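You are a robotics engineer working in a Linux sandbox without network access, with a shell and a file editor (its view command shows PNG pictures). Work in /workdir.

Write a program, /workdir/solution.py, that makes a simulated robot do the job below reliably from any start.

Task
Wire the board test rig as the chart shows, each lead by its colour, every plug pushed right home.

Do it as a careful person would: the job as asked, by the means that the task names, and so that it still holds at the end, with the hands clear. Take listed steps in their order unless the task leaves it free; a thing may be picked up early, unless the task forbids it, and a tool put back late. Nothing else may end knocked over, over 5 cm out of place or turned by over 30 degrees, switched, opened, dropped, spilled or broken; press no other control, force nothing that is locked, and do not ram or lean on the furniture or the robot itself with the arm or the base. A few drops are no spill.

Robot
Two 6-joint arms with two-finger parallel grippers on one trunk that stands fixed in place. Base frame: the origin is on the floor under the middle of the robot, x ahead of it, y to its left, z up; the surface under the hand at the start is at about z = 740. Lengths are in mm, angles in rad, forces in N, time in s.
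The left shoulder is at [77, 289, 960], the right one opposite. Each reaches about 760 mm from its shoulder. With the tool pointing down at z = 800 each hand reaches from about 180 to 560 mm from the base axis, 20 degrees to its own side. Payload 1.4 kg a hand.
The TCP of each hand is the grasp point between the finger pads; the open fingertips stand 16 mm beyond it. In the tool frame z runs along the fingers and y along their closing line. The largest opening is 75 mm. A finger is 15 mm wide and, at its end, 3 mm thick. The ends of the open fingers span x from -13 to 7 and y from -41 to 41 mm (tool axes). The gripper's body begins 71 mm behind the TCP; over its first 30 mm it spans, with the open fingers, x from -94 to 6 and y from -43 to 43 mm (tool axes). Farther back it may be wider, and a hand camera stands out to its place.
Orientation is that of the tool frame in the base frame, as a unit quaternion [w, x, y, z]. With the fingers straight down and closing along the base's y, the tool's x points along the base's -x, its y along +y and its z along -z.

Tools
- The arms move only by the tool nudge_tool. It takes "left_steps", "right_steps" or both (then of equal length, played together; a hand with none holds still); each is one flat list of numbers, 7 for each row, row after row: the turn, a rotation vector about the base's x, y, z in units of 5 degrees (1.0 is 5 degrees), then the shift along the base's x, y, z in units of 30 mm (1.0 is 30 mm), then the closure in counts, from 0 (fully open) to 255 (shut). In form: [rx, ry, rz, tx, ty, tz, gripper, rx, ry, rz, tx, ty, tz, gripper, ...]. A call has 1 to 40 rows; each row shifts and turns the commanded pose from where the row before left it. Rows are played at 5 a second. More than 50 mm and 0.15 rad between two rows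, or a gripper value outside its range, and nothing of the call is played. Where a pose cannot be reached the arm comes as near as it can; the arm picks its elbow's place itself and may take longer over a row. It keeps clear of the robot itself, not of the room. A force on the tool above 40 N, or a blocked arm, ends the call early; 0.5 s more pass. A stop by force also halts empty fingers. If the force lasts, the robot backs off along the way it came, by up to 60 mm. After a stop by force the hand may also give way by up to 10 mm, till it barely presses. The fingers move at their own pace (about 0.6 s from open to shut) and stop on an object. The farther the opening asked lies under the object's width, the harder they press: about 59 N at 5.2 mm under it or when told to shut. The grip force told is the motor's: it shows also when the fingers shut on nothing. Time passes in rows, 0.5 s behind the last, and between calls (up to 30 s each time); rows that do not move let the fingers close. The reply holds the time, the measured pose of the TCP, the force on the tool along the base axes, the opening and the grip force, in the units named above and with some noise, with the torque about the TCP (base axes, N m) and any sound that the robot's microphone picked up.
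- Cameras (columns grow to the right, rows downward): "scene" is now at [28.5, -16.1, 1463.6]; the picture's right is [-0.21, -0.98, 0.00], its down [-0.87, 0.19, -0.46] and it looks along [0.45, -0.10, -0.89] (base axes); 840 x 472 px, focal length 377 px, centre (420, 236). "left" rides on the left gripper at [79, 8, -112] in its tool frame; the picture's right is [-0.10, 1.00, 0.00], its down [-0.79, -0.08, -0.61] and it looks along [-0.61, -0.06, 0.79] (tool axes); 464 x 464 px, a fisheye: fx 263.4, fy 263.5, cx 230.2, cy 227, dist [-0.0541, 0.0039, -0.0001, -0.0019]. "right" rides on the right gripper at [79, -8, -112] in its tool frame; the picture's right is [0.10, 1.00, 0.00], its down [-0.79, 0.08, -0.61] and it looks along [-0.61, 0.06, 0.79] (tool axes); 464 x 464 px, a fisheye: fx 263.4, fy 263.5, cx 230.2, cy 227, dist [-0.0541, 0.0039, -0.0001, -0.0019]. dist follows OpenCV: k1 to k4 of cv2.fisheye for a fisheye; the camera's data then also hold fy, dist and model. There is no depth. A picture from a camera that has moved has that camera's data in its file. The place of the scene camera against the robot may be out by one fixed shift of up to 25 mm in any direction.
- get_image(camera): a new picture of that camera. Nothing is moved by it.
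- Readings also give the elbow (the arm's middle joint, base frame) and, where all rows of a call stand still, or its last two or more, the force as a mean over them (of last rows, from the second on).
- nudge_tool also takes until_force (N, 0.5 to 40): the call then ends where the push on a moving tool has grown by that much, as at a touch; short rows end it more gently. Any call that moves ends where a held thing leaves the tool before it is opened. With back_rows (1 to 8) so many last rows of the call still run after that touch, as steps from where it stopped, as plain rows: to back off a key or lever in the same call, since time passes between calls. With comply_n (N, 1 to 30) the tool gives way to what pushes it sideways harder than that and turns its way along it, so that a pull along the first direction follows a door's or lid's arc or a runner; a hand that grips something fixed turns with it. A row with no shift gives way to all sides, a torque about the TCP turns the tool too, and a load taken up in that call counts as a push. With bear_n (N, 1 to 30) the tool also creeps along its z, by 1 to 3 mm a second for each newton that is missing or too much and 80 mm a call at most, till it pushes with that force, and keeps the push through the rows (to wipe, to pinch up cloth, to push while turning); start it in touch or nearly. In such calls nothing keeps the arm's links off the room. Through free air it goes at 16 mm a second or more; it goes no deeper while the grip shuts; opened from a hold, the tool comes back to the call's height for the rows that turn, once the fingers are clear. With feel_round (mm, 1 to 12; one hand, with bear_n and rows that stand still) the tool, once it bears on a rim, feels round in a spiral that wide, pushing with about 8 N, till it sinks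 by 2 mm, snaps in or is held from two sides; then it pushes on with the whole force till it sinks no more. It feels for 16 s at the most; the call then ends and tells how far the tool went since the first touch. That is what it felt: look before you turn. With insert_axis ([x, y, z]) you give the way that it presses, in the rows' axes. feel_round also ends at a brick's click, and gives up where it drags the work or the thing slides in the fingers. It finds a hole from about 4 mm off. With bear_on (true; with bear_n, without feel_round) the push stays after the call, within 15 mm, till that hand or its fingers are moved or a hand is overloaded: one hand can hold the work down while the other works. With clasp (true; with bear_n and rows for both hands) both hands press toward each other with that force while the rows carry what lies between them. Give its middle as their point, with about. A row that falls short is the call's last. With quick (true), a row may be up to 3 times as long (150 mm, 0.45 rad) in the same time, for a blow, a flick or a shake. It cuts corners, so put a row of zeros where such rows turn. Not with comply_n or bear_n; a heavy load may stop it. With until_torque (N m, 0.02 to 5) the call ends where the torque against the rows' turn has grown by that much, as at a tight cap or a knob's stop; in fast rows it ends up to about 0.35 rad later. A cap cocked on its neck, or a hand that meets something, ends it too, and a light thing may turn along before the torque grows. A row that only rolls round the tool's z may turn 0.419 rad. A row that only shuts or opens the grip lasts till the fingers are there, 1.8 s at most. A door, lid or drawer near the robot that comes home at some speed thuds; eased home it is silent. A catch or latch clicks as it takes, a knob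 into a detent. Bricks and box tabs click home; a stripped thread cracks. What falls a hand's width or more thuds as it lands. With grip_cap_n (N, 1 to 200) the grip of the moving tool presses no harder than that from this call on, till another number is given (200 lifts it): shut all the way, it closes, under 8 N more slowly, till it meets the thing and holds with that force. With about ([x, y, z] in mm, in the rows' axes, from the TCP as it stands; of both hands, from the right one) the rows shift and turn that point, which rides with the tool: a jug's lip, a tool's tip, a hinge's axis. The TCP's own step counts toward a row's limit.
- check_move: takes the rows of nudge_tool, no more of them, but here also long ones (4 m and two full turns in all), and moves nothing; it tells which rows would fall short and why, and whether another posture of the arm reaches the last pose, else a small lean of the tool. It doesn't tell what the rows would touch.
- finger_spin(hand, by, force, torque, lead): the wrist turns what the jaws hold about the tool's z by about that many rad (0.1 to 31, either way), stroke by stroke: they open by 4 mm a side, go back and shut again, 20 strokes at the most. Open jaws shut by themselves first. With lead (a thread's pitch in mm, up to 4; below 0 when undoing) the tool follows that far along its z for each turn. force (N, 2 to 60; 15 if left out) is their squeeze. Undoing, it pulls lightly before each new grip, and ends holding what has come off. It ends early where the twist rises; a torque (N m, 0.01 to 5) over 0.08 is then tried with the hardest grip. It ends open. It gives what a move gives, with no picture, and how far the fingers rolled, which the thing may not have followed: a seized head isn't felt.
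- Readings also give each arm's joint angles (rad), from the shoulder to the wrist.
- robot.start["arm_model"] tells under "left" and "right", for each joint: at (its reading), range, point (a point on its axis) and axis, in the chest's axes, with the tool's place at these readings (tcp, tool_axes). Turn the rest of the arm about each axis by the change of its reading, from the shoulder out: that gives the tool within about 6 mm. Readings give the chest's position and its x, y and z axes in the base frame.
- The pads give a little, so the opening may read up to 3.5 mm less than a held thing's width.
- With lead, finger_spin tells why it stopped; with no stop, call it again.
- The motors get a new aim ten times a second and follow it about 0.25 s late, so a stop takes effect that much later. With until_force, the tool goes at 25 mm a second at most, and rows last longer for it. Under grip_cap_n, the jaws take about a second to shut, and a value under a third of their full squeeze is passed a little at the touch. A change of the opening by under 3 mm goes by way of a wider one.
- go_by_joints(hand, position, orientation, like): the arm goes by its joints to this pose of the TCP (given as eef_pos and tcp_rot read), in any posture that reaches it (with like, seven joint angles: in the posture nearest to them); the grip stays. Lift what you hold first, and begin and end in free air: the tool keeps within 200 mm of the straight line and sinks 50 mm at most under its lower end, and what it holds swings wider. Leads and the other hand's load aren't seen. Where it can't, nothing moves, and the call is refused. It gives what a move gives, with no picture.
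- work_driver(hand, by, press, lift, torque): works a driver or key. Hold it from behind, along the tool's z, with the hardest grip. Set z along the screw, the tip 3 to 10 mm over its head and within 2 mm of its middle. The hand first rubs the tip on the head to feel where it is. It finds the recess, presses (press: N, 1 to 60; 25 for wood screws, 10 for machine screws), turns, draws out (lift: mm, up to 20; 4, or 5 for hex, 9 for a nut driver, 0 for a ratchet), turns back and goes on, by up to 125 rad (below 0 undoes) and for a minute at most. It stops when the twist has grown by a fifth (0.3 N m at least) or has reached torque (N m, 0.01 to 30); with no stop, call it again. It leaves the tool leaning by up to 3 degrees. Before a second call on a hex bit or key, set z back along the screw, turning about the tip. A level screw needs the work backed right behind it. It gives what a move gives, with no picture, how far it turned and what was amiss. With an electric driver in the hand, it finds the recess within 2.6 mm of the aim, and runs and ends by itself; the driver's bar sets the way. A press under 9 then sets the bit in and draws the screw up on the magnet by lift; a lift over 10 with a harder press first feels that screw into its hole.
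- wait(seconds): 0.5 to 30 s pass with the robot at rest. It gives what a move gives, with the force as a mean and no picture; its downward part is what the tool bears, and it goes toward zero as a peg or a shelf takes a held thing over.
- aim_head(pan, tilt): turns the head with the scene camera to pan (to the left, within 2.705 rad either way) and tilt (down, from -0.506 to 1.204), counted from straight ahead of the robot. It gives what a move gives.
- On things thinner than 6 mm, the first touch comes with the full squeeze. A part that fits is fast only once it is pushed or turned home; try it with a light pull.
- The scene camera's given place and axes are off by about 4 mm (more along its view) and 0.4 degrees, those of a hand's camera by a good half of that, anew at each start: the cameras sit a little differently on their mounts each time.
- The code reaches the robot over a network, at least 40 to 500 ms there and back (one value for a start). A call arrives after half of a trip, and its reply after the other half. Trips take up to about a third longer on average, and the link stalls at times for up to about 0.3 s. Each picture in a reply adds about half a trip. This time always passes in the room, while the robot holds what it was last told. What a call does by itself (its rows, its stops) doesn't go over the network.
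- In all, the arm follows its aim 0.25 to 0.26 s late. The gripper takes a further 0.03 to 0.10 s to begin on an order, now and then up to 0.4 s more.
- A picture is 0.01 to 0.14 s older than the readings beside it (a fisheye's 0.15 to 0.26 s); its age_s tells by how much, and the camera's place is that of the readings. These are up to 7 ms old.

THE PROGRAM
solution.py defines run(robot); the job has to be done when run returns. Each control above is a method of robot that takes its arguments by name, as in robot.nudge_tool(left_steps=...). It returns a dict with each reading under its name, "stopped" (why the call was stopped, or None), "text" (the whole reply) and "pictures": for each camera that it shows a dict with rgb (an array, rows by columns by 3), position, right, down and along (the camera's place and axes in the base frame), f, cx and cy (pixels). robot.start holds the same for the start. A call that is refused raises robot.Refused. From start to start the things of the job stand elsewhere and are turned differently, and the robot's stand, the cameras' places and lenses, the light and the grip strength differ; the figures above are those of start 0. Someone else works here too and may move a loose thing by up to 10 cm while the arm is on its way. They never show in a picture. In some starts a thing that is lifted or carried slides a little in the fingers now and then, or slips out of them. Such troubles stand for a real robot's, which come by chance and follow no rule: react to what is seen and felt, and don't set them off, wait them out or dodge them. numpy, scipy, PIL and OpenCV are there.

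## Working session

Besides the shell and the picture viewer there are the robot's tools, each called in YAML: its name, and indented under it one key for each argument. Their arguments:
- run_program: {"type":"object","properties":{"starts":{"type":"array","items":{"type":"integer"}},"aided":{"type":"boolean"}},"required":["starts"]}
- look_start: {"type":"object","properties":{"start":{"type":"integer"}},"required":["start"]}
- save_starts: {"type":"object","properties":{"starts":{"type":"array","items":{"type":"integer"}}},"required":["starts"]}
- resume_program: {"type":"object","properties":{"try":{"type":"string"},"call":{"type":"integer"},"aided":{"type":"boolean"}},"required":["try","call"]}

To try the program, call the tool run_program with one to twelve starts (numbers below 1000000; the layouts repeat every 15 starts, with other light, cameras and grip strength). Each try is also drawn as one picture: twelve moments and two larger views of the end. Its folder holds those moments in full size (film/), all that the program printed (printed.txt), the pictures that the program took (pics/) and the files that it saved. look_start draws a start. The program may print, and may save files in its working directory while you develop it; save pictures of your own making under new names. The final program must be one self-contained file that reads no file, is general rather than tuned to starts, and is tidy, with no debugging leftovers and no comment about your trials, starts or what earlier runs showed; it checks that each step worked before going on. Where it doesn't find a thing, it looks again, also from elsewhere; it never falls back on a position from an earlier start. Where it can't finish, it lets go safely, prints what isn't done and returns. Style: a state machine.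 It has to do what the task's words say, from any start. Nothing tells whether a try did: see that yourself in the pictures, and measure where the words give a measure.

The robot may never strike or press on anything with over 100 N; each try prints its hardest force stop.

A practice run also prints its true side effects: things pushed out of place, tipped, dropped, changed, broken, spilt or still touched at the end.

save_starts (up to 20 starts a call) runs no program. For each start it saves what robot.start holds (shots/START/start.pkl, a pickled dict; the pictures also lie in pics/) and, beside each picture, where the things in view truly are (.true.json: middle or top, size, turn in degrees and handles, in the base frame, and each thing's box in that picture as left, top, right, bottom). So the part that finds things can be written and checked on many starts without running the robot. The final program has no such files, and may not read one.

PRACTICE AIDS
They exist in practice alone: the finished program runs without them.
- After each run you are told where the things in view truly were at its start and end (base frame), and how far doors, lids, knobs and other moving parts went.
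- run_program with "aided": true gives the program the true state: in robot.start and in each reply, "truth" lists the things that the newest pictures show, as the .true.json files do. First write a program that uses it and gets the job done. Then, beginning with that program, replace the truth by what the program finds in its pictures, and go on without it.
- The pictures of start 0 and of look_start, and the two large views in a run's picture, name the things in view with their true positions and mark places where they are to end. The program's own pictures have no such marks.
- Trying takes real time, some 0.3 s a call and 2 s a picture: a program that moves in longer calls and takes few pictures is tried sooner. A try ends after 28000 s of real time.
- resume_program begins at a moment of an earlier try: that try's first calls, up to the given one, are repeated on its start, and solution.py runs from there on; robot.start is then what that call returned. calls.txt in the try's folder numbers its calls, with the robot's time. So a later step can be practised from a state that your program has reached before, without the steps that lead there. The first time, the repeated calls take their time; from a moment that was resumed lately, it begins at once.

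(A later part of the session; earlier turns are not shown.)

```bash
cd /workdir; sed -n 381,740p src/f_job.py
```

```text
            head = locate_rig(view)
            if head:
                self.head_to_rig = head @ view.told.inv()
                rig = self.head_to_rig.inv()
                self.rig = Pose(heading(yaw_of(rig)), [*rig.p[:2], BENCH_Z])
                for arm in self.arms:
                    arm.rig = self.rig
                return self.next_lead
        return self.finish

    def next_lead(self):
        if not self.leads_to_do():
            return self.inspect
        self.inspected.clear()
        return self.survey

    def survey(self):
        """Find the leads from the head, with the arms out of the way, and pick the one that is least in a tangle."""
        self.park()
        view = self.head_view()
        plugs = {colour: self.lying_plugs(view, colour) for colour in self.leads_to_do()}

        def room(colour):
            """From its plugs to the other leads, and from their plugs to where it will hang."""
            path = hanging_part(WIRING[colour])
            others = [plug for other in plugs if other != colour for plug in plugs[other]]
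            rooms = ([room_beside(view, plug) for plug in plugs[colour]]
                     + [np.linalg.norm(path - middle(plug), axis=1).min() for plug in others])
            dbg("room", colour, np.array(rooms).round())
            return min(rooms + [AMPLE_ROOM]) - 2 * list(WIRING).index(colour) - 3 * self.rounds[colour]

        self.colour = max(plugs, key=room)
        self.rounds[self.colour] += 1
        self.plan = self.choose(plugs[self.colour])
        return self.calibrate if self.plan else self.scan

    def scan(self):
        """Look for the lead with the hands, all round its port."""
        y = PORTS[self.open_ports(self.colour)[0]].y
        for place in np.array([(-60, y, 0), (-170, y, 0), (-90, y - 160, 0), (-90, y + 160, 0)], float):
            arm = next((arm for arm in self.nearer_first(place) if self.view_from_above(arm, place)), None)
            self.plan = self.choose(self.lying_plugs(self.look(arm), self.colour)) if arm else None
            if self.plan:
                return self.calibrate
        return self.next_lead

    def calibrate(self):
        """Before a hand's first grasp, find its camera's place on it."""
        arm, y = self.arm, middle(self.plan.plug)[1]
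        for x, aside in ((-130, 0), (-150, -40), (-120, 40), (-160, -90), (-160, 90)):
            poses = [Pose(heading(yaw) @ TOOL_DOWN, [x, y + aside, 85]) for yaw in (0, -0.6, 0.6)]
            if not arm.calibrated and self.visit(arm, poses):
                arm.calibrate()
        return self.sight

    def sight(self):
        """Find the plug again from the hand; it may have been moved meanwhile."""
        for _ in range(3):
            arm, before = self.arm, self.plan.plug
            if not self.view_from_above(arm, middle(before), yaw_of(before.pose)):
                self.park(but=arm)
                arm.go(grasp_pose(before, self.plan.grasp)[0].shifted(60 * Z), stride=30)
            view = self.look()
            plan = self.choose(self.lying_plugs(view, self.colour, middle(before))) if view.registered else None
            if plan is None:
                return self.lost
            self.plan = plan
            if plan.arm is not arm and not plan.arm.calibrated:
                return self.calibrate
            if plan.arm is arm and np.linalg.norm(middle(plan.plug) - middle(before)) < 70:
                self.plan = plan._replace(plug=track_plug(view, plan.plug) or plan.plug)
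                return self.approach
        return self.next_lead

    def lost(self):
        """The hand didn't find the plug: look again from the head and, now and then, with the hands."""
        self.rounds[self.colour] += 1
        rounds = self.rounds[self.colour]
        return self.scan if rounds % 4 == 0 and rounds < ROUNDS_A_LEAD else self.next_lead

    def approach(self):
        """Come down over the plug.  Where a cable hangs over it, pass that with shut fingers and push it aside."""
        arm = self.arm
        dbg("plan", arm.hand, self.plan.port, np.degrees([self.plan.grasp.pitch, *self.plan.grasp[2:]]), self.plan.grasp.pads, self.plan.direct)
        tool, gap = grasp_pose(self.plan.plug, self.plan.grasp)
        aside = way_in(self.plan.plug, self.hanging_cables())
        if aside is None:
            arm.set_gap(gap)
            arm.go(tool.shifted([-6, 0, 85]), tool.shifted(24 * Z), stride=20)
            return self.straddle
        dbg("part", aside)
        low = tool.shifted((self.shape.height + 1.5) * Z)
        arm.set_gap(1.0)
        arm.go(low.shifted(aside + [-6, 0, 70]), low.shifted(aside + 26 * Z), stride=20)
        for height in (10, 0):
            self.look()
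            arm.creep(low.shifted(aside + height * Z))
        self.look()
        arm.set_gap(gap - 2 * SIDE_ROOM + 6)
        arm.creep(low)
        return self.straddle

    def straddle(self):
        """Lower the open fingers to either side of the plug, following it in the pictures."""
        arm, plug, grasp = self.arm, self.plan.plug, self.plan.grasp
        gap = grasp_pose(plug, grasp)[1]
        snug = gap - 2 * SIDE_ROOM + 2.5
        narrow = self.failed_grasps[self.plan.port] > 0
        for attempt in range(4):
            view = self.look()
            plug = track_plug(view, plug)
            if plug is None:
                return self.give_up_grasp()
            dbg("beside", room_beside(view, plug), gap)
            narrow |= attempt == 0 and room_beside(view, plug) < gap / 2 + 3
            tool = grasp_pose(plug, grasp)[0]
            arm.set_gap(gap if not narrow else snug if self.shape.round else snug + 3.5)
            arm.creep(tool.shifted(16 * Z))
            self.look()
            if narrow:  # slide down the plug's sides, to keep off a lead that runs beside it
                arm.creep(tool.shifted((self.shape.height - 4.5) * Z))
                arm.grip(snug)
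                self.look()
            for hop in (0, 0 if narrow else 8):
                arm.creep(tool, hop=hop)
                plug = track_plug(self.look(), plug)
                if plug is None:
                    return self.give_up_grasp()
                tool = grasp_pose(plug, grasp)[0]
                along, aside, up = (arm.pose.p - tool.p) @ heading(yaw_of(plug.pose))
                dbg("down", along, aside, up, narrow)
                if abs(along) < 3 and abs(aside) < 4 and up < 1.8 or up > 5:
                    break
            self.plan = self.plan._replace(plug=plug)
            if abs(along) < 3 and abs(aside) < 4 and up < (3.0 if narrow else 2.2):
                break
            narrow = up >= 2.2 and not narrow
            arm.go(arm.pose.shifted(20 * Z), stride=10)
        else:
            return self.give_up_grasp()
        return self.grip

    def grip(self):
        """Shut the fingers; the opening tells which plug they hold."""
        arm, plug = self.arm, self.plan.plug
        lying = arm.pose.inv() @ plug.pose
        arm.grip(0)
        dbg("gap", arm.gap)
        ports = [port for port in (self.plan.port, *self.open_ports(self.colour)) if self.grips(PORTS[port].kind)]
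        if not ports:
            return self.give_up_grasp()
        self.plan = self.plan._replace(port=ports[0], plug=plug._replace(kind=PORTS[ports[0]].kind))
        along, across, pads = unit(lying.R[:, 0] * [1, 0, 1]), Y * np.sign(lying.R[1, 1]), self.plan.grasp.pads
        front = lying(-pads * X) * [1, 0, 1] + pads * along
        self.hold = Pose(np.stack([along, across, np.cross(along, across)], 1), front)
        self.misses, self.drift = [], np.zeros(2)
        self.fit_hold(self.look(), (0.01, 0.02, 0.03, 1.5, 0.5, 0.5))
        way, aside = self.held.R[:, 0] * [1, 1, 0], way_in(plug, self.hanging_cables())
        drawn = arm.pose.shifted(14 * Z - 22 * way + (0 if aside is None else aside))  # out from under any cable
        arm.go(drawn if way[0] > 0 and arm.reaches(drawn) and arm.may_go(drawn) else arm.pose.shifted(14 * Z), stride=8)
        if not self.grips(self.plan.plug.kind):
            return self.give_up_grasp()
        self.fit_hold(self.look(), (0.01, 0.02, 0.01, 0.5, 0.3, 0.5))
        return self.carry if self.plan.direct else self.lay_down

    def carry(self):
        """Take the plug to just before its port."""
        arm, port = self.arm, self.plan.port
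        for seat in islice(seats_for(arm, port, self.hold, SPARES), 4):
            for route in routes(self.held, port, seat.R):
                poses = [pose @ self.hold.inv() for pose in route]
                if arm.may_go(*poses):
                    self.attitude = seat.R
                    dbg("attitude", ypr(self.attitude @ TOOL_DOWN))
                    arm.go(*poses, stride=14)
                    return self.aim
        return self.lay_down

    def aim(self):
        """Line the pin up with the hole."""
        arm, port = self.arm, self.plan.port
        if not self.grips(self.plan.plug.kind):
            return self.give_up_grasp()
        self.fit_hold(self.look(), (0.01, 0.02, 0.01, 0.5, 0.3, 0.5))
        entered = pin_at(port, 4, self.attitude) @ self.hold.inv()
        if len(self.misses) >= MISSES_A_GRASP or not (clear_of(entered, arm.gap, (), 0) and arm.reaches(entered)):
            return self.lay_down
        wanted = np.r_[-HOVER, best_aim(self.misses) - self.drift]
        goal = pin_at(port, 0, self.attitude).shifted(wanted) @ self.hold.inv()
        for gain in (1, 0.8, 0.7, 0.7, 0.7):
            trouble = arm.creep(goal, gain)
            seen = self.look().registered
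            off = self.tip - wanted
            if not self.grips(self.plan.plug.kind):
                return self.give_up_grasp()
            if trouble or seen and np.abs(off[1:]).max() < 0.8 and abs(off[0]) < 2.5:
                break
        dbg("off", off, gain)
        if not seen or np.linalg.norm(off) > 6:
            self.misses += [np.full(2, 20.0)] * 3
            return self.carry
        self.hover = arm.aim = arm.aim.shifted(self.rig.R @ (off * [0, -0.6, -0.6]))
        return self.touch

    def touch(self):
        """Go forward and press lightly; the pin enters the hole or meets the panel beside it."""
        arm, way = self.arm, 1.5 - self.tip[0]
        arm.snapped = False
        steps = in_row((0, 0), (way, 0), 10) + in_row((way, 0), (way + 1.5, 3.5), 7)
        arm.press(self.hold(self.shape.pin * X), steps + in_row(steps[-1], (way + 1.5, TOUCH_FORCE), 6))
        self.look()
        tip = self.tip
        dbg("tip", tip, "aim", best_aim(self.misses))
        if not self.grips(self.plan.plug.kind):
            return self.give_up_grasp()
        if arm.snapped or tip[0] > 2 or tip[0] > 0.5 and np.linalg.norm(tip[1:]) < 1.3:
            return self.push
        return self.back_off

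    def back_off(self):
        """After a miss, draw back, and allow for how the arm strayed on its way in."""
        tip = self.tip
        self.drift += 0.6 * np.clip(tip[1:] - best_aim(self.misses), -3, 3)
        self.misses.append(tip[1:])
        self.arm.move([self.arm.aim, self.hover], stride=12)
        return self.aim

    def push(self):
        """Push harder and harder until the plug snaps in."""
        arm, tip, before = self.arm, self.hold(self.shape.pin * X), TOUCH_FORCE
        for force in PUSH_FORCES:
            if arm.snapped:
                break
            way = 0.7 * max(-self.held.p[0], 0)
            arm.aim = Pose(arm.aim.R, arm.read(tip) - arm.aim.R @ tip)
            arm.press(tip, in_row((0, before), (way, force), 7) + [(way, force)] * 2)
            before = force
            if arm.snapped:
                break
            self.fit_hold(self.look(), (0.01, 0.02, 0.01, 1.0, 0.3, 0.5))
            dbg("pushed", force, self.tip, arm.snapped)
            entered = self.tip[0] > 2.3 and np.linalg.norm(self.tip[1:]) < 1.4 + 0.1 * self.tip[0]
            if not (arm.snapped or entered or self.plan.port in self.taken):
                return self.back_off
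        return self.release

    def release(self):
        """Let go of the plug in its port and see how it sits."""
        arm, port = self.arm, self.plan.port
        out = -self.held.p[0]
        arm.move([arm.read], stride=20)
        self.taken[port] = self.colour
        self.let_go()
        if arm.snapped:
            self.latched.add(port)
        seen = self.judge_seat(arm, port)
        return self.after_seat(arm, port, out if seen is None else seen)

    def after_seat(self, arm, port, out):
        """Plan to grip the plug once more, unless it is home."""
        if port in self.home or self.regrips[port] >= REGRIPS_A_PORT:
            return self.next_lead
        self.regrips[port] += 1
        self.colour, kind = self.taken[port], PORTS[port].kind
        out = np.clip(out, 0, SHAPES[kind].pin)
        for spare, grasp in product(SPARES, PLUGGING_GRASPS):
            grasp = grasp._replace(pads=min(grasp.pads + 3, 26))
            for seat in seats_for(arm, port, hold_of(kind, grasp), [spare], out + 2):
                self.plan = Plan(Plug(self.colour, kind, seat.shifted(-out * X)), port, arm, grasp, True)
                return self.regrip
        return self.next_lead

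    def regrip(self):
        """Grip a plug that stands in its port, to push it right home or, if that was of no use, to put it in anew."""
        arm, plug, port = self.arm, self.plan.plug, self.plan.port
        tool = plug.pose @ hold_of(plug.kind, self.plan.grasp).inv()
        arm.set_gap(self.shape.width + 2 * SIDE_ROOM)
        arm.go(tool.shifted(24 * upward(tool) - 4 * X), stride=12)
        for up, back in ((16, 3), (0, 1), (0, 0)):
            self.look()
            arm.creep(tool.shifted(up * upward(tool) - back * X))
        self.look()
        self.hold = arm.pose.inv() @ plug.pose
        arm.snapped = False
        arm.grip(0)
        dbg("regrip gap", arm.gap)
        if arm.gap < 3:
            del self.taken[port]
            self.latched.discard(port)
            return self.give_up_grasp()
        if not self.grips(plug.kind):
            return self.release
        self.fit_hold(self.look(), (0.01, 0.05, 0.02, 2.0, 0.5, 1.0))
        if port in self.latched or arm.snapped or self.regrips[port] != 2:
            return self.push
        del self.taken[port]
        self.misses, self.drift = [], np.zeros(2)
        arm.go(arm.pose.shifted(-(self.shape.pin + 20) * X), stride=6)
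        return self.carry

    def lay_down(self):
        """Put the plug on the bench, turned towards its port, where a hand can take it for plugging."""
        arm, plug, port, start = self.arm, self.plan.plug, self.plan.port, self.held
        hold = hold_of(plug.kind)
        pluggers = [other for other in self.arms if other.reaches(port_pose(port) @ hold.inv())] or self.arms
        y, turned = PORTS[port].y, yaw_of(start)
        spots = [(x, y + aside, yaw) for x in (-50, -80, -120, -170) for aside in (0, -30, 30, -70, 70, -130, 130)
                 for yaw in np.radians(np.arange(-120, 121, 30)) if abs(wrap(yaw - turned)) < 2.2
                 and all(abs(y + aside - PORTS[other].y) > 25 for other in self.taken)]
        spots.sort(key=lambda spot: np.hypot(spot[0] + 80, spot[1] - y) + 100 * abs(spot[2]))
        raised = Pose(start.R, [min(start.p[0], -self.shape.pin - HOVER), start.p[1], CARRY_Z])
        goal, tries = Pose(start.R, [*raised.p[:2], self.shape.height / 2]), 0
        for lying in (self.shape.lying(*spot) for spot in spots):
            tool = lying @ self.hold.inv()
            if (tries < 25 and clear_of(tool, 2 * SIDE_ROOM + self.shape.width, self.taken) and comes_down_to(arm, tool)
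                    and any(comes_down_to(other, lying @ hold.inv()) for other in pluggers)):
                if arm.may_go(raised @ self.hold.inv(), tool.shifted(50 * Z), tool, tool.shifted(-12 * X)):
                    goal = lying
                    break
                tries += 1
        dbg("lay", goal.p, np.degrees(yaw_of(goal)))
        arm.go(*(pose @ self.hold.inv() for pose in (raised, goal.shifted(50 * Z), goal.shifted(16 * Z))), stride=14)
        self.look()
        arm.creep(goal.shifted(Z) @ self.hold.inv())
        self.let_go()
        return self.next_lead

    def inspect(self):
        """At the end, look at each plug once more."""
        for port in sorted(set(self.taken) - self.inspected, key=lambda port: -PORTS[port].y):
            self.inspected.add(port)
            kind, seat = PORTS[port].kind, port_pose(port)
            poses = [(seat @ hold_of(kind, grasp).inv()).shifted([-12, 0, 55]) for grasp in PLUGGING_GRASPS]
            for arm in self.nearer_first(seat.p):
                if self.visit(arm, poses):
                    out = self.judge_seat(arm, port)
                    if port not in self.home:
                        return self.after_seat(arm, port, 2.0 if out is None else out)
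                    break
        return self.finish

    def recover(self):
        """After a refused call or a failed reckoning, free the hand and go on."""
        return self.find_rig if self.rig is None else self.lay_down if self.hold else self.next_lead

    def finish(self):
        if self.hold:
            self.let_go()
        self.park()
        return None


def run(robot):
    Job(robot).run()
```

```bash
cd /workdir; cat src/c_rig.py src/d_plugs.py
```

```text
# ---------------------------------------------------------------- the rig

Box = namedtuple("Box", "y width height depth colour")
Port = namedtuple("Port", "box y kind")

BOXES = {
    "supply": Box(271, 118.5, 84, 110, (175, 170, 155)),
    "meter": Box(143, 98.5, 74, 110, (25, 85, 135)),
    "programmer": Box(25, 98.5, 64, 100, (170, 55, 35)),
    "tester": Box(-138, 188.5, 64, 160, (42, 46, 43)),
    "speaker": Box(-292, 81, 84, 90, (95, 95, 92)),
}
PORTS = {
    "supply 12 V": Port("supply", 299, "barrel"),
    "supply 4 V": Port("supply", 243, "barrel"),
    "meter IN": Port("meter", 168, "barrel"),
    "meter OUT": Port("meter", 118, "barrel"),
    "programmer PC": Port("programmer", 50, "usb-a"),
    "programmer PHONE": Port("programmer", 0, "usb-a"),
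    "tester POWER": Port("tester", -69, "barrel"),
    "tester DATA": Port("tester", -115, "usb-c"),
    "tester MIC": Port("tester", -161, "jack"),
    "tester AUDIO": Port("tester", -207, "jack"),
    "speaker IN": Port("speaker", -292, "jack"),
}
HOLES = {"barrel": (6.3, 6.3), "jack": (4.3, 4.3), "usb-a": (12.8, 5.3), "usb-c": (9.2, 3.4)}
DISPLAYS = {"supply": (86.3, 55.9, 79.9, (25, 30, 25)), "meter": (72, 55.9, 69.8, (100, 112, 75))}
PORT_Z, RING_RADIUS, FOOT = 30.0, 10.5, 2.0
RING_COLOUR, MAT_COLOUR = np.array([135., 135, 130]), np.array([90., 110, 80])


def box_corners(box):
    return np.array([(x, box.y + s * box.width / 2, z)
                     for x in (0, box.depth) for s in (-1, 1) for z in (0, box.height)])


def port_pose(name, depth=0.0):
    return Pose(np.eye(3), [depth, PORTS[name].y, PORT_Z])


def rig_edges():
    """Points on the rig's edges, with direction, outward side, colour step and spread in pixels."""
    rows = []

    def line(start, end, outward, inner, outer, spread):
        start, end = np.array(start, float), np.array(end, float)
        count = max(3, int(np.linalg.norm(end - start) / 6))
        for t in (np.arange(count) + 0.5) / count:
            rows.append([*(start + t * (end - start)), *unit(end - start), *outward, *(outer - inner), spread])

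    for port in PORTS.values():
        for angle in np.radians(np.arange(45, 316, 15)):
            outward = np.sin(angle) * Y + np.cos(angle) * Z
            rows.append([*(port.y * Y + PORT_Z * Z + RING_RADIUS * outward), *np.cross(X, outward), *outward,
                         *(BOXES[port.box].colour - RING_COLOUR), 0.25])
        width, height = HOLES[port.kind]
        for angle in np.radians(np.arange(0, 360, 45 if width == height else 90)):
            outward = np.sin(angle) * Y + np.cos(angle) * Z
            rows.append([*(port.y * Y + PORT_Z * Z + outward * [0, width / 2, height / 2]), *np.cross(X, outward),
                         *outward, *RING_COLOUR, 0.3])
    for name, box in BOXES.items():
        colour, top = np.array(box.colour, float), box.height
        left, right = box.y + box.width / 2, box.y - box.width / 2
        line((0, left - 5, FOOT), (0, right + 5, FOOT), -Z, colour, MAT_COLOUR, 0.7)
        if name != "supply":
            line((0, left - 5, top), (0, right + 5, top), Z, colour, 1.25 * colour, 1.2)
        for y, outward in ((left, Y), (right, -Y)):
            line((0, y, FOOT + 5), (0, y, top - 5), outward, colour, 0.45 * colour + 0.15 * MAT_COLOUR, 1.2)
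        if name in DISPLAYS:
            width, low, high, screen = DISPLAYS[name]
            left, right, screen = box.y + width / 2, box.y - width / 2, np.array(screen, float)
            for z, outward in ((low, -Z), (high, Z)):
                line((0, left - 3, z), (0, right + 3, z), outward, screen, colour, 0.35)
            for y, outward in ((left, Y), (right, -Y)):
                line((0, y, low + 3), (0, y, high - 3), outward, screen, colour, 0.35)
    rows = np.array(rows)
    return rows[:, 0:3], rows[:, 3:6], rows[:, 6:9], rows[:, 9:12], rows[:, 12]


def rig_patches():
    """Points on the panels, on the tops and on the mat before them, with the tones they should show."""
    points, colours = [], []
    for y in np.arange(-360, 360, 6.0):
        for x in (-9, -18, -27):
            points.append((x, y, 0))
            colours.append(MAT_COLOUR)
        for name, box in BOXES.items():
            if abs(y - box.y) > box.width / 2:
                continue
            width, low, high, screen = DISPLAYS.get(name, (0, 0, 0, None))
            for z in np.arange(FOOT + 2.5, box.height, 5):
                on_ring = any(np.hypot(y - p.y, z - PORT_Z) < RING_RADIUS for p in PORTS.values())
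                on_screen = abs(y - box.y) < width / 2 and low < z < high
                points.append((0, y, z))
                colours.append(RING_COLOUR if on_ring else screen if on_screen else box.colour)
            for x in (8, 24, 40):
                points.append((x, y, box.height))
                colours.append(1.2 * np.array(box.colour))
    return np.array(points, float), tones(np.array(colours, float))


EDGES, PATCHES = rig_edges(), rig_patches()


def rig_likeness(view, pose, image):
    """Correlation between the rig's colours and the toned picture, seen from that pose."""
    pixels = view.project(PATCHES[0], pose)
    seen = view.sees(pixels)
    if seen.sum() < 120:
        return 0.0
    at = pixels[seen].round().astype(int)
    found, wanted = image[at[:, 1], at[:, 0]], PATCHES[1][seen]
    found, wanted = found - found.mean(0), wanted - wanted.mean(0)
    return float((found * wanted).sum() / np.sqrt((found ** 2).sum() * (wanted ** 2).sum() + 1e-9))


def fit_rig_edges(view, pose, guess, spread):
    """From this camera pose, find the one at which the rig's edges lie on the picture's; the spread is the guess's."""
    prior = np.diag(1 / np.r_[spread, 0.3] ** 2)
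    for reach in (7, 5, 3, 2, 2):
        seen = view.sees(view.project(EDGES[0], pose))
        if seen.sum() < 40:
            return Fit(pose, np.diag(spread ** 2), 0.0)
        points, along, outward, steps, sigma = (column[seen] for column in EDGES)
        pixels = view.project(points, pose)
        normals = unit(view.project(points + 0.5 * along, pose) - pixels)[:, ::-1] * [1, -1]
        normals *= np.sign(((view.project(points + 0.5 * outward, pose) - pixels) * normals).sum(1))[:, None]
        offsets, strength = find_edges(view, view.smooth, pixels, normals, steps, reach)
        found = strength > 2
        slopes = [((view.project(points, pose.moved(1e-4 * e)) - pixels) * normals).sum(1) / 1e-4 for e in np.eye(6)]
        slopes = np.stack(slopes + [np.sign(steps.sum(1))], 1)  # the last unknown: bright sides bleed into dark ones
        step, sigma, so_far = np.zeros(7), sigma + 0.04 * reach, np.r_[guess.step_to(pose), 0]
        for k in range(12):
            misfit = (slopes @ step - offsets) / sigma
            weights = found / (sigma * (1 + (misfit / max(1.7, 1.5 * reach * 0.8 ** k)) ** 2)) ** 2
            information = slopes.T @ (weights[:, None] * slopes) / 4 + prior
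            step = np.linalg.solve(information, slopes.T @ (weights * offsets) / 4 - prior @ so_far)
        pose = pose.moved(step)
    sharp = sigma < 0.5
    share = (found & (np.abs(slopes @ step - offsets) < 0.7))[sharp].sum() / max(sharp.sum(), 40)
    return Fit(pose, np.linalg.inv(information)[:6, :6], share)


def rig_fits(view, guess, spread):
    """Fits of the camera's pose to the panels, from the guess itself and then from ever wider searches round it."""
    if spread[0] <= 0.02:
        yield fit_rig_edges(view, guess, guess, spread)
    image = cv2.GaussianBlur(tones(view.rgb), (0, 0), 1.5)
    for least in ([0.025] * 3 + [4] * 3, [0.04] * 3 + [10] * 3):
        spread = np.maximum(spread, least)
        likeliest = guess.moved(search_best(lambda step: rig_likeness(view, guess.moved(step), image), spread))
        for shift in (0 * Z, Z, Y, -Y):  # the labels above the rings, or one side of a ring, can mislead the fit
            fit = fit_rig_edges(view, likeliest.shifted(RING_RADIUS * shift), guess, spread)
            if rig_likeness(view, fit.pose, image) > 0.3:
                yield fit


def register(view, guess, spread):
    """The camera's pose in the rig's frame, fitted to the panels; None if they aren't found."""
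    best = Fit(guess, None, 0.0)
    for fit in rig_fits(view, guess, spread):
        dbg("reg", max(fit.share, best.share), view=view, quiet=True)
        if fit.share > best.share + 0.1 or best.share <= 0.5 < fit.share:
            best = fit
        if best.share > 0.85:
            break
    return best if best.share > 0.5 else None


def locate_rig(view):
    """The head camera's pose in the rig's frame, from one of its pictures; None if that doesn't show the rig."""
    image = cv2.GaussianBlur(tones(view.rgb), (0, 0), 1.0)
    red = cv2.morphologyEx((image[..., 1] > 0.55).astype(np.uint8), cv2.MORPH_OPEN, disc(3))
    _, _, stats, centres = cv2.connectedComponentsWithStats(red)
    programmer = BOXES["programmer"]

    def placed(spot, step):
        R = turn(step[0] * Z)
        return Pose(R, spot + step[1:] - R @ [30, programmer.y, programmer.height - 10])

    def likeness(spot, step):
        return rig_likeness(view, placed(spot, step).inv() @ view.told, image)

    tried = []
    for spot in view.on_level(centres[1:][stats[1:, cv2.CC_STAT_AREA] > 150], BENCH_Z + programmer.height - 10):
        for yaw in np.radians(np.arange(-100, 101, 8)):
            tried.append((likeness(spot, np.array([yaw, 0, 0, 0])), yaw, spot))
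    for _, yaw, spot in sorted(tried, key=lambda entry: -entry[0])[:3]:
        first = np.array([yaw, 0, 0, 0])
        step = first + search_best(lambda s: likeness(spot, first + s), [0.08, 15, 15, 8], rounds=10)
        guess = placed(spot, step).inv() @ view.told
        fit = register(view, guess, np.array([0.007, 0.007, 0.02, 12, 12, 12]))
        if fit and rig_likeness(view, fit.pose, image) > 0.5:
            return fit.pose
    return None


# ---------------------------------------------------------------- the plugs

class Shape:
    """A plug's shape.  Its frame has x along the pin and the origin in the front face of the body."""

    def __init__(self, pin, length, width, height):
        self.pin, self.length, self.width, self.height = pin, length, width, height
        self.round = width == height
        self.body = self.solid(0, -length, width, height)
        self.relief = np.vstack([circle(-length, 3.75), circle(-length - 10, 2.3)])
        self.stub = np.vstack([circle(-length - 10, 2), circle(-length - 18, 2)])
        self.halo = self.solid(3, -length - 7, width + 7, height + 7)

    def solid(self, front, back, width, height):
        if self.round:
            return np.vstack([circle(front, width / 2 - 1), circle(front - 1, width / 2),
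                              circle(back + 1, width / 2), circle(back, width / 2 - 1)])
        corners = np.array([(x, y * width / 2, z * height / 2)
                            for x in (front, back) for y in (-1, 1) for z in (-1, 1)])
        inward = -0.7 * np.sign(corners - corners.mean(0))
        return np.vstack([corners + inward * (1 - axis) for axis in np.eye(3)])

    def lying(self, x, y, yaw):
        """The pose on the bench with the middle of the body at this place."""
        R = turn(yaw * Z)
        return Pose(R, np.array([x, y, self.height / 2]) + R[:, 0] * self.length / 2)


def circle(x, radius):
    angles = np.radians(np.arange(0, 360, 15))
    return np.stack([np.full(len(angles), x), radius * np.cos(angles), radius * np.sin(angles)], 1)


SHAPES = {"barrel": Shape(10, 28, 12, 12), "jack": Shape(12, 30, 11, 11),
          "usb-a": Shape(9, 28, 18, 9), "usb-c": Shape(6, 28, 14, 9)}
HUES = {"red": ((1.0, 0.25), 0.25, 0.5), "yellow": ((-0.25, -1.0), 0.12, 0.4), "blue": ((-1.0, 0.8), 0.12, 0.35)}
CONTRASTS = {"red": (1, -1, 0), "yellow": (0.5, 0.5, -1), "blue": (-1, 0, 1), "black": (0.3, -1.4, 0.1)}
Plug = namedtuple("Plug", "colour kind pose score covariance", defaults=(1.0, variances(0.02, 0.05, 0.1, 3, 3, 0.8)))


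def mat_colour(view):
    """The colour of the greenest part of the bench before the panels."""
    x, y = np.mgrid[-260:-8:6.0, -400:400:6.0]
    pixels = view.project(np.stack([x, y, 0 * x], -1).reshape(-1, 3))
    if view.sees(pixels).sum() < 40:
        return MAT_COLOUR
    colours = view.sample(view.smooth, pixels[view.sees(pixels)])
    green = -tones(colours)[:, 1:].sum(1)
    return np.median(colours[green > np.percentile(green, 75) - 0.08], axis=0)


def colour_maps(view):
    """How far each pixel shows the mat or a lead of each colour, from 0 to 1."""
    rgb = view.smooth * (MAT_COLOUR / mat_colour(view)).astype(np.float32)
    hue = (tones(rgb) - tones(MAT_COLOUR))[..., 1:]
    maps = {name: np.clip((hue @ np.float32(way) - low) / span, 0, 1) for name, (way, low, span) in HUES.items()}
    maps["yellow"] *= 1 - maps["red"]
    around = cv2.morphologyEx(rgb[..., 1], cv2.MORPH_CLOSE, disc(6 if view.fisheye is None else 24))
    dark = np.clip((0.8 - rgb[..., 1] / np.maximum(around, 30)) / 0.3, 0, 1)
    if view.fisheye is not None:  # from near, a shadow is as dark as a plug, but it stays green
        dark *= np.clip((cv2.GaussianBlur(hue.mean(-1), (0, 0), 1) - 0.03) / 0.07, 0, 1)
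    maps["black"] = dark * (1 - np.maximum.reduce(list(maps.values())))
    maps["mat"] = np.float32((np.linalg.norm(hue, axis=-1) < 0.14) & (rgb[..., 1] > 40))
    return maps


def contrast_map(view, colour):
    """An image that falls off at the outline of a plug of that colour."""
    if colour == "black":
        return np.log(view.smooth + 10) @ np.float32(CONTRASTS[colour]) * 80
    return view.smooth @ np.float32(CONTRASTS[colour])


def plug_likeness(view, image, shape, pose):
    """The colour within the plug's outline less that around it; image holds the colour and what can be seen."""
    parts = (shape.halo, shape.stub, shape.relief, shape.body)
    pixels = np.split(view.project(pose(np.vstack(parts))), np.cumsum([len(part) for part in parts[:-1]]))
    both = np.vstack(pixels[:2])
    corner, zoom = both.min(0), 63 / np.ptp(both, axis=0).max()
    labels = np.zeros((64, 64), np.uint8)
    for label, part in zip((1, 2, 2, 3), pixels):
        cv2.fillConvexPoly(labels, cv2.convexHull(((part - corner) * zoom * 16).astype(np.int32)), label, shift=4)
    patch = cv2.warpAffine(image, np.c_[zoom * np.eye(2), -zoom * corner], (64, 64))
    labels, seen = labels.ravel(), patch[..., 1].ravel()
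    area = np.bincount(labels, minlength=4) + 1e-6
    visible = np.bincount(labels, seen, 4)
    mean = np.bincount(labels, patch[..., 0].ravel() * seen, 4) / np.maximum(visible, 0.7 * area)
    return 0.7 * mean[3] + 0.3 * mean[2] - mean[1]


def settle_plug(likeness, spot):
    """Climb from this place and yaw to the nearest best."""
    best = likeness(spot)
    for size in (1, 0.5, 0.25):
        for _ in range(5):
            c, s = np.cos(spot[2]), np.sin(spot[2])
            steps = size * np.array([[4 * c, 4 * s, 0], [-2 * s, 2 * c, 0], [0, 0, 0.15]])
            score, step = max(((likeness(spot + step), step) for step in (*steps, *-steps)), key=lambda e: e[0])
            if score <= best:
                break
            best, spot = score, spot + step
    return best, spot


def find_plugs(view, colour, kinds, near=None, within=150):
    """The plugs of that colour that lie before the panels, the clearest first."""
    maps = colour_maps(view)
    free = ~view.hidden & ~view.cover([box_corners(box) for box in BOXES.values()], 1)
    image = np.dstack([maps[colour], free]).astype(np.float32)
    x, y = np.mgrid[-420:0:2.0, -420:440:2.0]
    pixels = view.project(np.stack([x, y, 5 + 0 * x], -1))
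    usable = view.sees(pixels) & (np.hypot(x - view.pose.p[0], y - view.pose.p[1]) < 3.2 * view.pose.p[2])
    if near is not None:
        usable &= np.hypot(x - near[0], y - near[1]) < within
    mat, seen = (cv2.blur(view.sample(layer * image[..., 1], pixels), (31, 31)) for layer in (maps["mat"], 1))
    plan = view.sample(maps[colour] * free, pixels) * usable
    plan = cv2.GaussianBlur(plan, (0, 0), 2) - cv2.GaussianBlur(plan, (0, 0), 8)
    peaks = np.argwhere((plan == ndimage.maximum_filter(plan, 9)) & (plan > 0.2) & (mat > 0.4 * seen))
    plugs = []
    for row, column in sorted(peaks, key=lambda peak: -plan[tuple(peak)])[:10]:
        place = np.array([x[row, column], y[row, column]])
        for kind in kinds:
            shape = SHAPES[kind]

            def likeness(spot):
                return plug_likeness(view, image, shape, shape.lying(*spot))

            spots = [np.r_[place + shift * np.array([np.cos(yaw), np.sin(yaw)]), yaw]
                     for yaw in np.radians(np.arange(0, 360, 22.5)) for shift in (-5, 5)]
            spots.sort(key=lambda spot: -likeness(spot))
            settled = [settle_plug(likeness, spot) for spot in spots[:2]]
            x0, y0, yaw = max(settled, key=lambda e: e[0])[1]
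            settled.append(settle_plug(likeness, np.array([x0 - 4 * np.cos(yaw), y0 - 4 * np.sin(yaw), yaw + np.pi])))
            score, spot = max(settled, key=lambda e: e[0])
            if score > (0.42 if view.fisheye is None else 0.55):
                plugs.append(Plug(colour, kind, shape.lying(*spot), score))
    kept = []
    for plug in sorted(plugs, key=lambda plug: -plug.score):
        places = [other.pose.inv()(middle(plug)) for other in kept]
        if not any(-70 < along < 15 and abs(aside) < 10 for along, aside, _ in places):
            kept.append(plug)
    return kept


def middle(plug):
    return plug.pose(-SHAPES[plug.kind].length / 2 * X)


def room_beside(view, plug):
    """How far from the plug's axis the nearest lead of another bright colour lies, where the fingers would go."""
    maps = colour_maps(view)
    others = np.maximum.reduce([maps[colour] for colour in HUES if colour != plug.colour])
    others *= ~view.cover([box_corners(box) for box in BOXES.values()], 2)
    along, aside = np.mgrid[-28:-5:2.0, -40:41:1.0]
    shown = view.sample(others, view.project(plug.pose(np.stack([along, aside, 0 * along - 2], -1))))
    return np.abs(aside[shown > 0.5]).min(initial=np.inf)


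def fit_plug(view, colour, kind, guess, covariance, start=None, reaches=(4, 3, 2, 2)):
    shape = SHAPES[kind]
    return fit_outline(view, contrast_map(view, colour), (shape.body, shape.relief, shape.stub), guess, covariance,
                       lambda points: points[:, 0] > -shape.length - 9, start, reaches)


def track_plug(view, plug):
    """The lying plug with its pose fitted to one more picture; None if it isn't there any more."""
    unsure = plug.covariance + variances(0.003, 0.003, 0.02, 0.5, 0.8, 0.5)
    fit = fit_plug(view, plug.colour, plug.kind, plug.pose, unsure, reaches=(6, 4, 3, 2, 2))
    for found in find_plugs(view, plug.colour, [plug.kind], middle(plug), 22)[:1] if fit.share < 0.75 else ():
        other = fit_plug(view, plug.colour, plug.kind, found.pose, found.covariance)
        if other.share > fit.share + 0.2 and found.pose.R[:, 0] @ plug.pose.R[:, 0] > 0.85:
            fit = other
    dbg("track", fit.pose.p, ypr(fit.pose.R @ TOOL_DOWN), "share", fit.share, view=view, draw=((SHAPES[plug.kind].body, SHAPES[plug.kind].relief), fit.pose))
    return plug._replace(pose=fit.pose, covariance=fit.covariance) if fit.share > 0.35 else None


def standing_out(view, port, colour):
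    """How far the body of the plug in this port stands off the panel; None unless it is seen to sit straight."""
    kind = PORTS[port].kind
    fits = [fit_plug(view, colour, kind, port_pose(port, -out), variances(0.02, 0.03, 0.03, 4, 0.3, 0.15))
            for out in np.arange(0, SHAPES[kind].pin, 3)]
    fit = max(fits, key=lambda fit: fit.share)
    dbg("seat", port, fit.pose.p - port_pose(port).p, "share", fit.share, view=view, draw=((SHAPES[kind].body, SHAPES[kind].relief), fit.pose))
    return -fit.pose.p[0] if fit.share > (0.5 if colour == "black" else 0.65) else None
```

```bash
cd /workdir; ls runs/031*; cat dev/sum.py | head -80; cat dev/lib.py; cat dev/sheet.py; cat dev/mk.sh dev/final.sh
```

```text
runs/031_start153:
calls.txt
cks.pkl
dbg.txt
film
film.png
log.pkl
pics
printed.txt
solution.py

runs/031_start155:
calls.txt
cks.pkl
dbg.txt
film
film.png
log.pkl
pics
printed.txt
solution.py

runs/031_start157:
calls.txt
cks.pkl
dbg.txt
film
film.png
log.pkl
pics
printed.txt
solution.py

runs/031_start158:
calls.txt
cks.pkl
dbg.txt
film
film.png
log.pkl
pics
printed.txt
solution.py

runs/031_start159:
calls.txt
cks.pkl
dbg.txt
film
film.png
log.pkl
pics
printed.txt
solution.py

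runs/031_start162:
calls.txt
cks.pkl
dbg.txt
film
film.png
log.pkl
pics
printed.txt
solution.py

runs/031_start164:
calls.txt
cks.pkl
dbg.txt
film
film.png
log.pkl
pics
printed.txt
solution.py

runs/031_start172:
calls.txt
cks.pkl
dbg.txt
film
film.png
log.pkl
pics
printed.txt
solution.py
import sys,glob,re
# one compact line a run: the path through the states with the remarkable events
for d in sorted(sum((glob.glob(f'/workdir/runs/{a}*') for a in sys.argv[1:]),[]),key=lambda d:(d.split('/')[-1][:3],int(d.split('start')[-1]))):
    try: L=open(d+'/dbg.txt').read().split('\n')
    except FileNotFoundError: continue
    out=[]; downs=0; lean=[]; other=set()
    for l in L:
        w=l.split()
        if len(w)<3 or not w[0].isdigit(): continue
        n,t,k=w[:3]
        if k=='plan':
            g=re.search(r'\[(.*)\]',l).group(1).split(); g=[round(float(x)) for x in g]
            out.append(f"| {n} {w[3][0].upper()}:{w[5] if w[5]!='4' else '4V'}{'' if g==[39,0,0] else g}{'' if w[-1]=='True' else ' INDIRECT'}".replace(', ',',')); downs=0
        elif k=='down':
            downs+=1
            if downs>1: out.append('d')
        elif k=='gap' and not any(-3.2<float(w[3])-x<.3 for x in (11,12,14,18)): out.append('GAP'+w[3])
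        elif k=='state' and w[3] in('back_off',): out.append('m')
        elif k=='state' and w[3] in('lay_down','regrip','scan'): out.append(w[3].upper()+'@'+n)
        elif k=='TEXT':
            if 'snap' in l: out.append('*')
            elif 'thud' in l: out.append('thud@'+n)
            if 'leant' in l: lean.append((n,re.search(r'the (.*?) leant.*?(\d+) N',l).groups()))
            elif 'snap' not in l and 'thud' not in l and 'hardest' not in l: other.add(l[l.find('['):][:60])
        elif k=='attitude':
            a=[round(float(x)) for x in re.findall(r'-?[\d.]+',l[l.find('att'):])]
            if a!=[0,0,0]: out.append('att'+str(a).replace(' ',''))
        elif k=='beside' and float(w[3])<float(w[4])/2+3: out.append('n')
        elif k=='part': out.append('PART')
        elif k=='NOGO': out.append('x')
        elif k=='pushed': out.append('p')
        elif k=='UNREGISTERED': out.append('U')
        elif k=='STOPPED' and 'blocked' not in l: out.append(('FORCE@' if 'force' in l else 'OOR@' if 'out of reach' in l else 'STOP'+l[l.find('):')+2:][:20]+'@')+n)
        elif k=='CRASH': out.append('CRASH@'+n)
        elif k=='hold':
            m=re.search(r'\] ([\d.]+) wide \[(.*)\] ([\d.]+)',l)
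            if m and float(m[3])>max(.5,float(m[1])+.15): out.append('slid@'+n) if max(abs(float(x))/l for x,l in zip(m[2].split(),(5,2,1.5)))>1 else None
        elif k=='ring' and float(w[-1])<.14: out.append('EMPTY@'+n)
        elif k=='calibrate' and float(w[-1])<.72: out.append('cal?')
        elif k=='cpu': out.append(f'|| {n} calls {t}s')
    s=re.sub(r'(x )+x',lambda m:f'x{m[0].count("x")}',' '.join(out)); s=s if len(s)<520 else s[:400]+' ... '+s[-110:]
    print(d.split('/')[-1].replace('_start',':'),s,f'LEAN x{len(lean)} first {lean[0]}' if lean else '',*list(other)[:2])
import glob,pickle,sys,time
src=''.join(open(f).read() for f in sorted(glob.glob('/workdir/src/*.py')))
def dbg(*a,**k):
    if VERBOSE: print(*a)
VERBOSE=False
exec(compile(src,'built','exec'),globals())
from mont import mont
np.set_printoptions(precision=2, suppress=True, linewidth=200)
def quat2R(q): return Rotation.from_quat([q[1],q[2],q[3],q[0]]).as_matrix()
def bgr(a,g=1): return (255*(np.clip(a,0,255)/255)**g).astype('u1')[...,::-1].copy()
def gparts(g):
    g=g/2
    parts=[np.array([(10,g+3,14),(10,g,14),(-5,g,17),(-50,g,-50),(10,g+22,-55),(10,g+22,-64),(10,g,-64),(-40,g+22,-70)])*[1,s,1] for s in (1,-1)]
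    parts+=[np.array([(10,s*37,z) for s in (1,-1) for z in (-61,-90)]+[(10,0,-61)]),np.array([(10,s*20,z) for s in (1,-1) for z in (-80,-135)])]
    return parts
class Views(dict):
    def __getitem__(s,n):
        d=dict.__getitem__(s,n)
        f,c,k=d['lens']; R,p=d['told']
        v=View(dict(rgb=d['rgb'],f=f[0],fy=f[1],cx=c[0],cy=c[1],dist=k,model='fisheye' if k is not None else None,right=R[:,0],down=R[:,1],along=R[:,2],position=p))
        v.pose=Pose(d['R'],d['p']); v.d=d; v.n=d['n']; v.registered=d['reg']
        if 'tool' in d:
            v.tool=Pose(*d['tool']); v.mount=v.tool.inv()@v.pose
            rows,columns=np.indices(v.hidden.shape); v.rim=np.hypot(columns-c[0],rows-c[1])>248; v.gripper=v.cover(gripper_parts(d['gap']),3,v.mount); v.hidden=v.rim|v.gripper
        return v
    def raw(s,n): return dict.__getitem__(s,n)
def load(run):
    L=pickle.load(open(f'/workdir/runs/{run}/log.pkl','rb'))
    return Views({d['n']:d for d in L['views']}),L
KINDS={'red':['barrel'],'black':['barrel'],'blue':['usb-a','usb-c'],'yellow':['jack']}
def crop(v,c,half=40,S=4,parts=(),g=.7,flip=True):
    c=np.round(c).astype(int); M=np.array([[S,0,S*(half-c[0])],[0,S,S*(half-c[1])]],float)
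    im=cv2.warpAffine(bgr(v.rgb,g),M,(2*half*S,2*half*S),flags=cv2.INTER_CUBIC)
    for ps,pose,col in parts:
        pts,_=outline(v,ps,pose)
        for p in v.project(pose(pts))@M[:,:2].T+M[:,2]: cv2.circle(im,(int(p[0]*16),int(p[1]*16)),10,col,-1,cv2.LINE_AA,4)
    return im[::-1,::-1].copy() if flip else im
def yawof(R): return np.degrees(np.arctan2(R[1,0],R[0,0]))
def ypr(R): return Rotation.from_matrix(R@TOOL_DOWN).as_euler('ZYX',degrees=True)*[1,-1,1]
def plot(x,y,c=None,title='',size=400):
    x,y=np.asarray(x,float),np.asarray(y,float); im=np.full((size,size,3),255,'u1')
    n=lambda v:(v-v.min())/(np.ptp(v)+1e-9)
    col=cv2.applyColorMap((255*n(np.asarray(c,float) if c is not None else x*0)).astype('u1')[:,None],cv2.COLORMAP_JET)[:,0]
    for a,b,k in zip(n(x),n(y),col): cv2.circle(im,(int(20+a*(size-40)),int(size-20-b*(size-50))),3,[int(v) for v in k],-1,cv2.LINE_AA)
    cv2.putText(im,f'{title} x[{x.min():.4g},{x.max():.4g}] y[{y.min():.4g},{y.max():.4g}]',(3,14),0,.4,(0,0,0),1,cv2.LINE_AA)
    return im
from lib import *
run=sys.argv[1]; mode=sys.argv[2]; V,L=load(run); ns=[]
for a in sys.argv[3:]:
    if '-' in a: lo,hi=map(int,a.split('-')); ns+=[n for n in V if lo<=n<=hi]
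    elif a.isdigit(): ns.append(int(a))
    else: ns+=[n for n in V if a in V.raw(n)['tag']]
ims=[]
for n in ns or list(V):
    v=V[n]; D=[d for d in v.d.get('draw',[]) if len(d)]; hand=v.fisheye is not None
    if mode=='z': c=D[-1].mean(0) if D else np.array([232,215]); half,S=40,3
    else: c=v.size/2 if hand else v.project(np.array([-60.,0,0])); half,S=(232,1) if hand else (155,1.5)
    M=np.array([[S,0,S*(half-c[0])],[0,S,S*(half-c[1])]],float)
    im=cv2.warpAffine(bgr(v.rgb,.7),M,(int(2*half*S),)*2,flags=cv2.INTER_CUBIC)
    for d in D:
        for p in (d@M[:,:2].T+M[:,2])[::1 if mode=='z' else 2]: cv2.circle(im,(int(p[0]*16),int(p[1]*16)),6,(255,255,255),-1,cv2.LINE_AA,4)
    ims.append(im[::-1,::-1].copy() if hand else im)
mont(ims,4 if mode=='f' else 8,'/workdir/v/a.png',1,[f"{n} {V.raw(n)['tag']}" for n in ns or list(V)])
#!/bin/bash
# usage: mk.sh [run call [experiment]]
cd /workdir
cat src/*.py dev/harness.py > solution.py
if [ -n "$2" ]; then python3 -c "
import base64,pickle
c=pickle.load(open('runs/$1/cks.pkl','rb'))[$2]
print('import base64; CK=base64.b64decode(%r)'%base64.b64encode(pickle.dumps(($2,c))))" >> solution.py; fi
if [ -n "$3" ]; then cat dev/$3.py >> solution.py; fi
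python3 -m py_compile solution.py
#!/bin/bash
cd /workdir
cat src/*.py | grep -vE '^\s*dbg\(' > solution.py
python3 -m py_compile solution.py && grep -nE 'dbg|ypr|_tb' solution.py
```

```bash
cd /workdir; cat dev/harness.py; grep -n -E "speaker|seat|TEXT|tip |pushed" runs/031_start155/dbg.txt | cut -c1-170 | head -60
```

```text
# ================================================================ development harness
import time, pickle as _pk, os as _os, sys as _sys, traceback as _tb
np.set_printoptions(precision=2, suppress=True, linewidth=220)
LIMIT=750
class Rec:
    """Counts and records the calls."""
    def __init__(s, robot, n=0):
        s._r=robot; s.start=robot.start; s.Refused=robot.Refused; s.n=n; s.t=0; s.calls=[]; s.truth=None
    def __getattr__(s,name):
        if name.startswith('_'): raise AttributeError(name)
        def call(**kw):
            if sum(c[1]!='check_move' for c in s.calls)>LIMIT or s.n>3*LIMIT: raise KeyboardInterrupt('too many calls')
            r=getattr(s._r,name)(**kw); s.n+=1; s.t=r.get('time_s',s.t); s.truth=r.get('truth',s.truth)
            s.calls.append((s.n,name,kw,{k:v for k,v in r.items() if k not in('pictures','text')}))
            ex=[l for l in r.get('text','').split('\n') if l and not l.startswith(('left','right','chest','head','time','stop','pic','truth','hardest'))]
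            if ex and name not in('get_image','check_move'): dbg('TEXT',str(ex)[:200])
            return r
        return call
_VIEWS={}; _REC=None; _LOG=None; _SUM=[]
_vinit=View.__init__
def _vi(self,p):
    _vinit(self,p); self.n=_REC.n if _REC else 0
View.__init__=_vi
def _keep(v,**more):
    d=_VIEWS.setdefault(v.n,dict(n=v.n,rgb=v.rgb.astype('u1'),told=(v.told.R,v.told.p),lens=(v.focal,v.centre,v.fisheye),R=v.pose.R,p=v.pose.p,draw=[],tag='',truth=_REC.truth,reg=True))
    d.update(more); return d
_look=Arm.look
def _logged_look(self,*a,**k):
    g=self.pose; v=_look(self,*a,**k); t=self.pose
    _keep(v,hand=self.hand,tool=(t.R,t.p),gap=self.gap,reg=v.registered,share=v.share,read=(self.read.R,self.read.p),cmd=(self.command.R,self.command.p),aim=(self.aim.R,self.aim.p),joints=self.joints,hiding=a[0] if a else [])
    if not v.registered: dbg('UNREGISTERED',v.share)
    elif np.abs(g.p-t.p).max()>4: dbg('jump',t.p-g.p)
    return v
Arm.look=_logged_look
def ypr(R):
    e=Rotation.from_matrix(R@TOOL_DOWN).as_euler('ZYX',degrees=True); return e*[1,-1,1]
def _enc(o):
    if isinstance(o,Rec): return ('__rec',)
    if isinstance(o,Arm): return ('__arm',o.hand)
    if isinstance(o,View): return None
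    if isinstance(o,(Pose,Chain)): return ('__obj',type(o).__name__,_enc(o.__dict__))
    if isinstance(o,tuple) and hasattr(o,'_fields'): return ('__nt',type(o).__name__,[_enc(x) for x in o])
    if isinstance(o,Counter): return o.copy()
    if isinstance(o,set): return set(o)
    if isinstance(o,np.ndarray): return o.copy()
    if isinstance(o,dict): return {k:_enc(v) for k,v in o.items()}
    if isinstance(o,list): return [_enc(v) for v in o]
    return o
def _dec(o,arms):
    if isinstance(o,tuple) and o and isinstance(o[0],str):
        if o[0]=='__rec': return _REC
        if o[0]=='__arm': return arms[o[1]]
        if o[0]=='__obj': c=globals()[o[1]]; x=c.__new__(c); x.__dict__=_dec(o[2],arms); return x
        if o[0]=='__nt': return globals()[o[1]](*[_dec(x,arms) for x in o[2]])
    if isinstance(o,Counter): return o
    if isinstance(o,dict): return {k:_dec(v,arms) for k,v in o.items()}
    if isinstance(o,list): return [_dec(v,arms) for v in o]
    return o
_CKS={}
def dbg(*a,view=None,draw=None,job=None,quiet=False,skip=False):
    if skip: return
    if quiet: view.share=a[1]; return
    if _LOG is None: return
    s=' '.join(f'{x:.2f}' if isinstance(x,(float,np.floating)) else str(x) for x in a).replace('np.float64','').replace('array','')
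    _LOG.write(f'{_REC.n:4d} {_REC.t:5.0f} {s}\n'); _LOG.flush()
    if view is not None:
        d=_keep(view); d['tag']+=str(a[0])[:6]+' '
        for parts,pose in ([draw] if isinstance(draw,tuple) else draw or []):
            d['draw'].append(view.project(pose(outline(view,parts,pose)[0])))
    if job is not None:
        _CKS.setdefault(_REC.n,(a[1],_enc(job.__dict__),{m.hand:_enc(m.__dict__) for m in job.arms}))
def _save():
    _pk.dump(dict(views=list(_VIEWS.values()),calls=_REC.calls,start={k:v for k,v in _REC.start.items() if k!='pictures'}),open('log.pkl','wb'))
    _pk.dump(_CKS,open('cks.pkl','wb'))
_run=run
def run(robot):
    global _REC,_LOG
    _LOG=open('dbg.txt','w'); t0=time.process_time()
    try:
        if 'CK' in globals():
            n,(state,jd,ad)=_pk.loads(CK); _REC=Rec(robot,n)
            arms={h:Arm.__new__(Arm) for h in HANDS}
            for h in HANDS: arms[h].__dict__=_dec(ad[h],arms)
            job=Job.__new__(Job); job.__dict__=_dec(jd,arms)
            Job.find_rig=lambda self: getattr(self,state)
            if 'experiment' in globals(): experiment(job)
            else: job.run()
        else:
            _REC=Rec(robot); _run(_REC)
    except (Exception,KeyboardInterrupt):
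        dbg('CRASH',_tb.format_exc()); print(_tb.format_exc()[-400:])
    finally: dbg('cpu',time.process_time()-t0); _save()
35:  35    38 tip [ 6.48  0.09 -0.13] aim [0. 0.]
37:  36    41 TEXT ['heard: snap']
40:  40    44 seat supply 4 V [ 1.29 -0.17  0.02] share 0.98
66:  73    81 tip [ 5.49 -0.39  0.26] aim [0. 0.]
68:  74    84 TEXT ['heard: snap']
71:  78    88 seat meter IN [ 0.92 -0.11  0.01] share 1.00
87:  92    97 plan right speaker IN [39.  0.  0.] 17 True
103: 113   123 tip [ 7.54  1.67 -1.3 ] aim [0. 0.]
105: 114   126 TEXT ['heard: snap']
108: 118   130 seat speaker IN [-1.19  0.08 -0.  ] share 1.00
134: 147   160 tip [7.   0.16 0.27] aim [0. 0.]
136: 148   163 TEXT ['heard: snap']
139: 152   167 seat tester AUDIO [ 0.96 -0.   -0.  ] share 1.00
167: 185   203 tip [ 3.93  0.41 -0.55] aim [0. 0.]
169: 186   206 TEXT ['heard: snap']
171: 190   210 seat programmer PHONE [-0.25 -0.09 -0.01] share 0.90
197: 223   247 tip [0.95 0.41 0.36] aim [0. 0.]
199: 224   250 TEXT ['heard: snap']
201: 228   254 seat tester DATA [-0.32  0.06  0.  ] share 0.97
227: 257   287 tip [ 5.71 -0.11  1.07] aim [0. 0.]
229: 258   289 TEXT ['heard: snap']
231: 262   294 seat tester POWER [ 1.89 -0.09  0.  ] share 0.73
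257: 298   338 tip [6.64 0.09 0.28] aim [0. 0.]
259: 299   341 TEXT ['heard: snap']
262: 303   344 seat meter OUT [ 1.24  0.13 -0.01] share 0.98
265: 307   347 seat supply 4 V [ 0.96 -0.21  0.01] share 1.00
266: 311   350 seat meter IN [ 0.95 -0.12  0.01] share 0.98
267: 315   352 seat meter OUT [ 1.36 -0.07  0.01] share 0.92
268: 320   360 seat programmer PHONE [-0.57 -0.1   0.  ] share 0.91
269: 323   361 seat tester POWER [ 1.46  0.09 -0.  ] share 0.71
270: 327   363 seat tester DATA [-0.3   0.09 -0.  ] share 0.95
271: 331   366 seat tester AUDIO [ 0.76  0.   -0.  ] share 1.00
272: 335   369 seat speaker IN [-0.94  0.08 -0.  ] share 1.00
```

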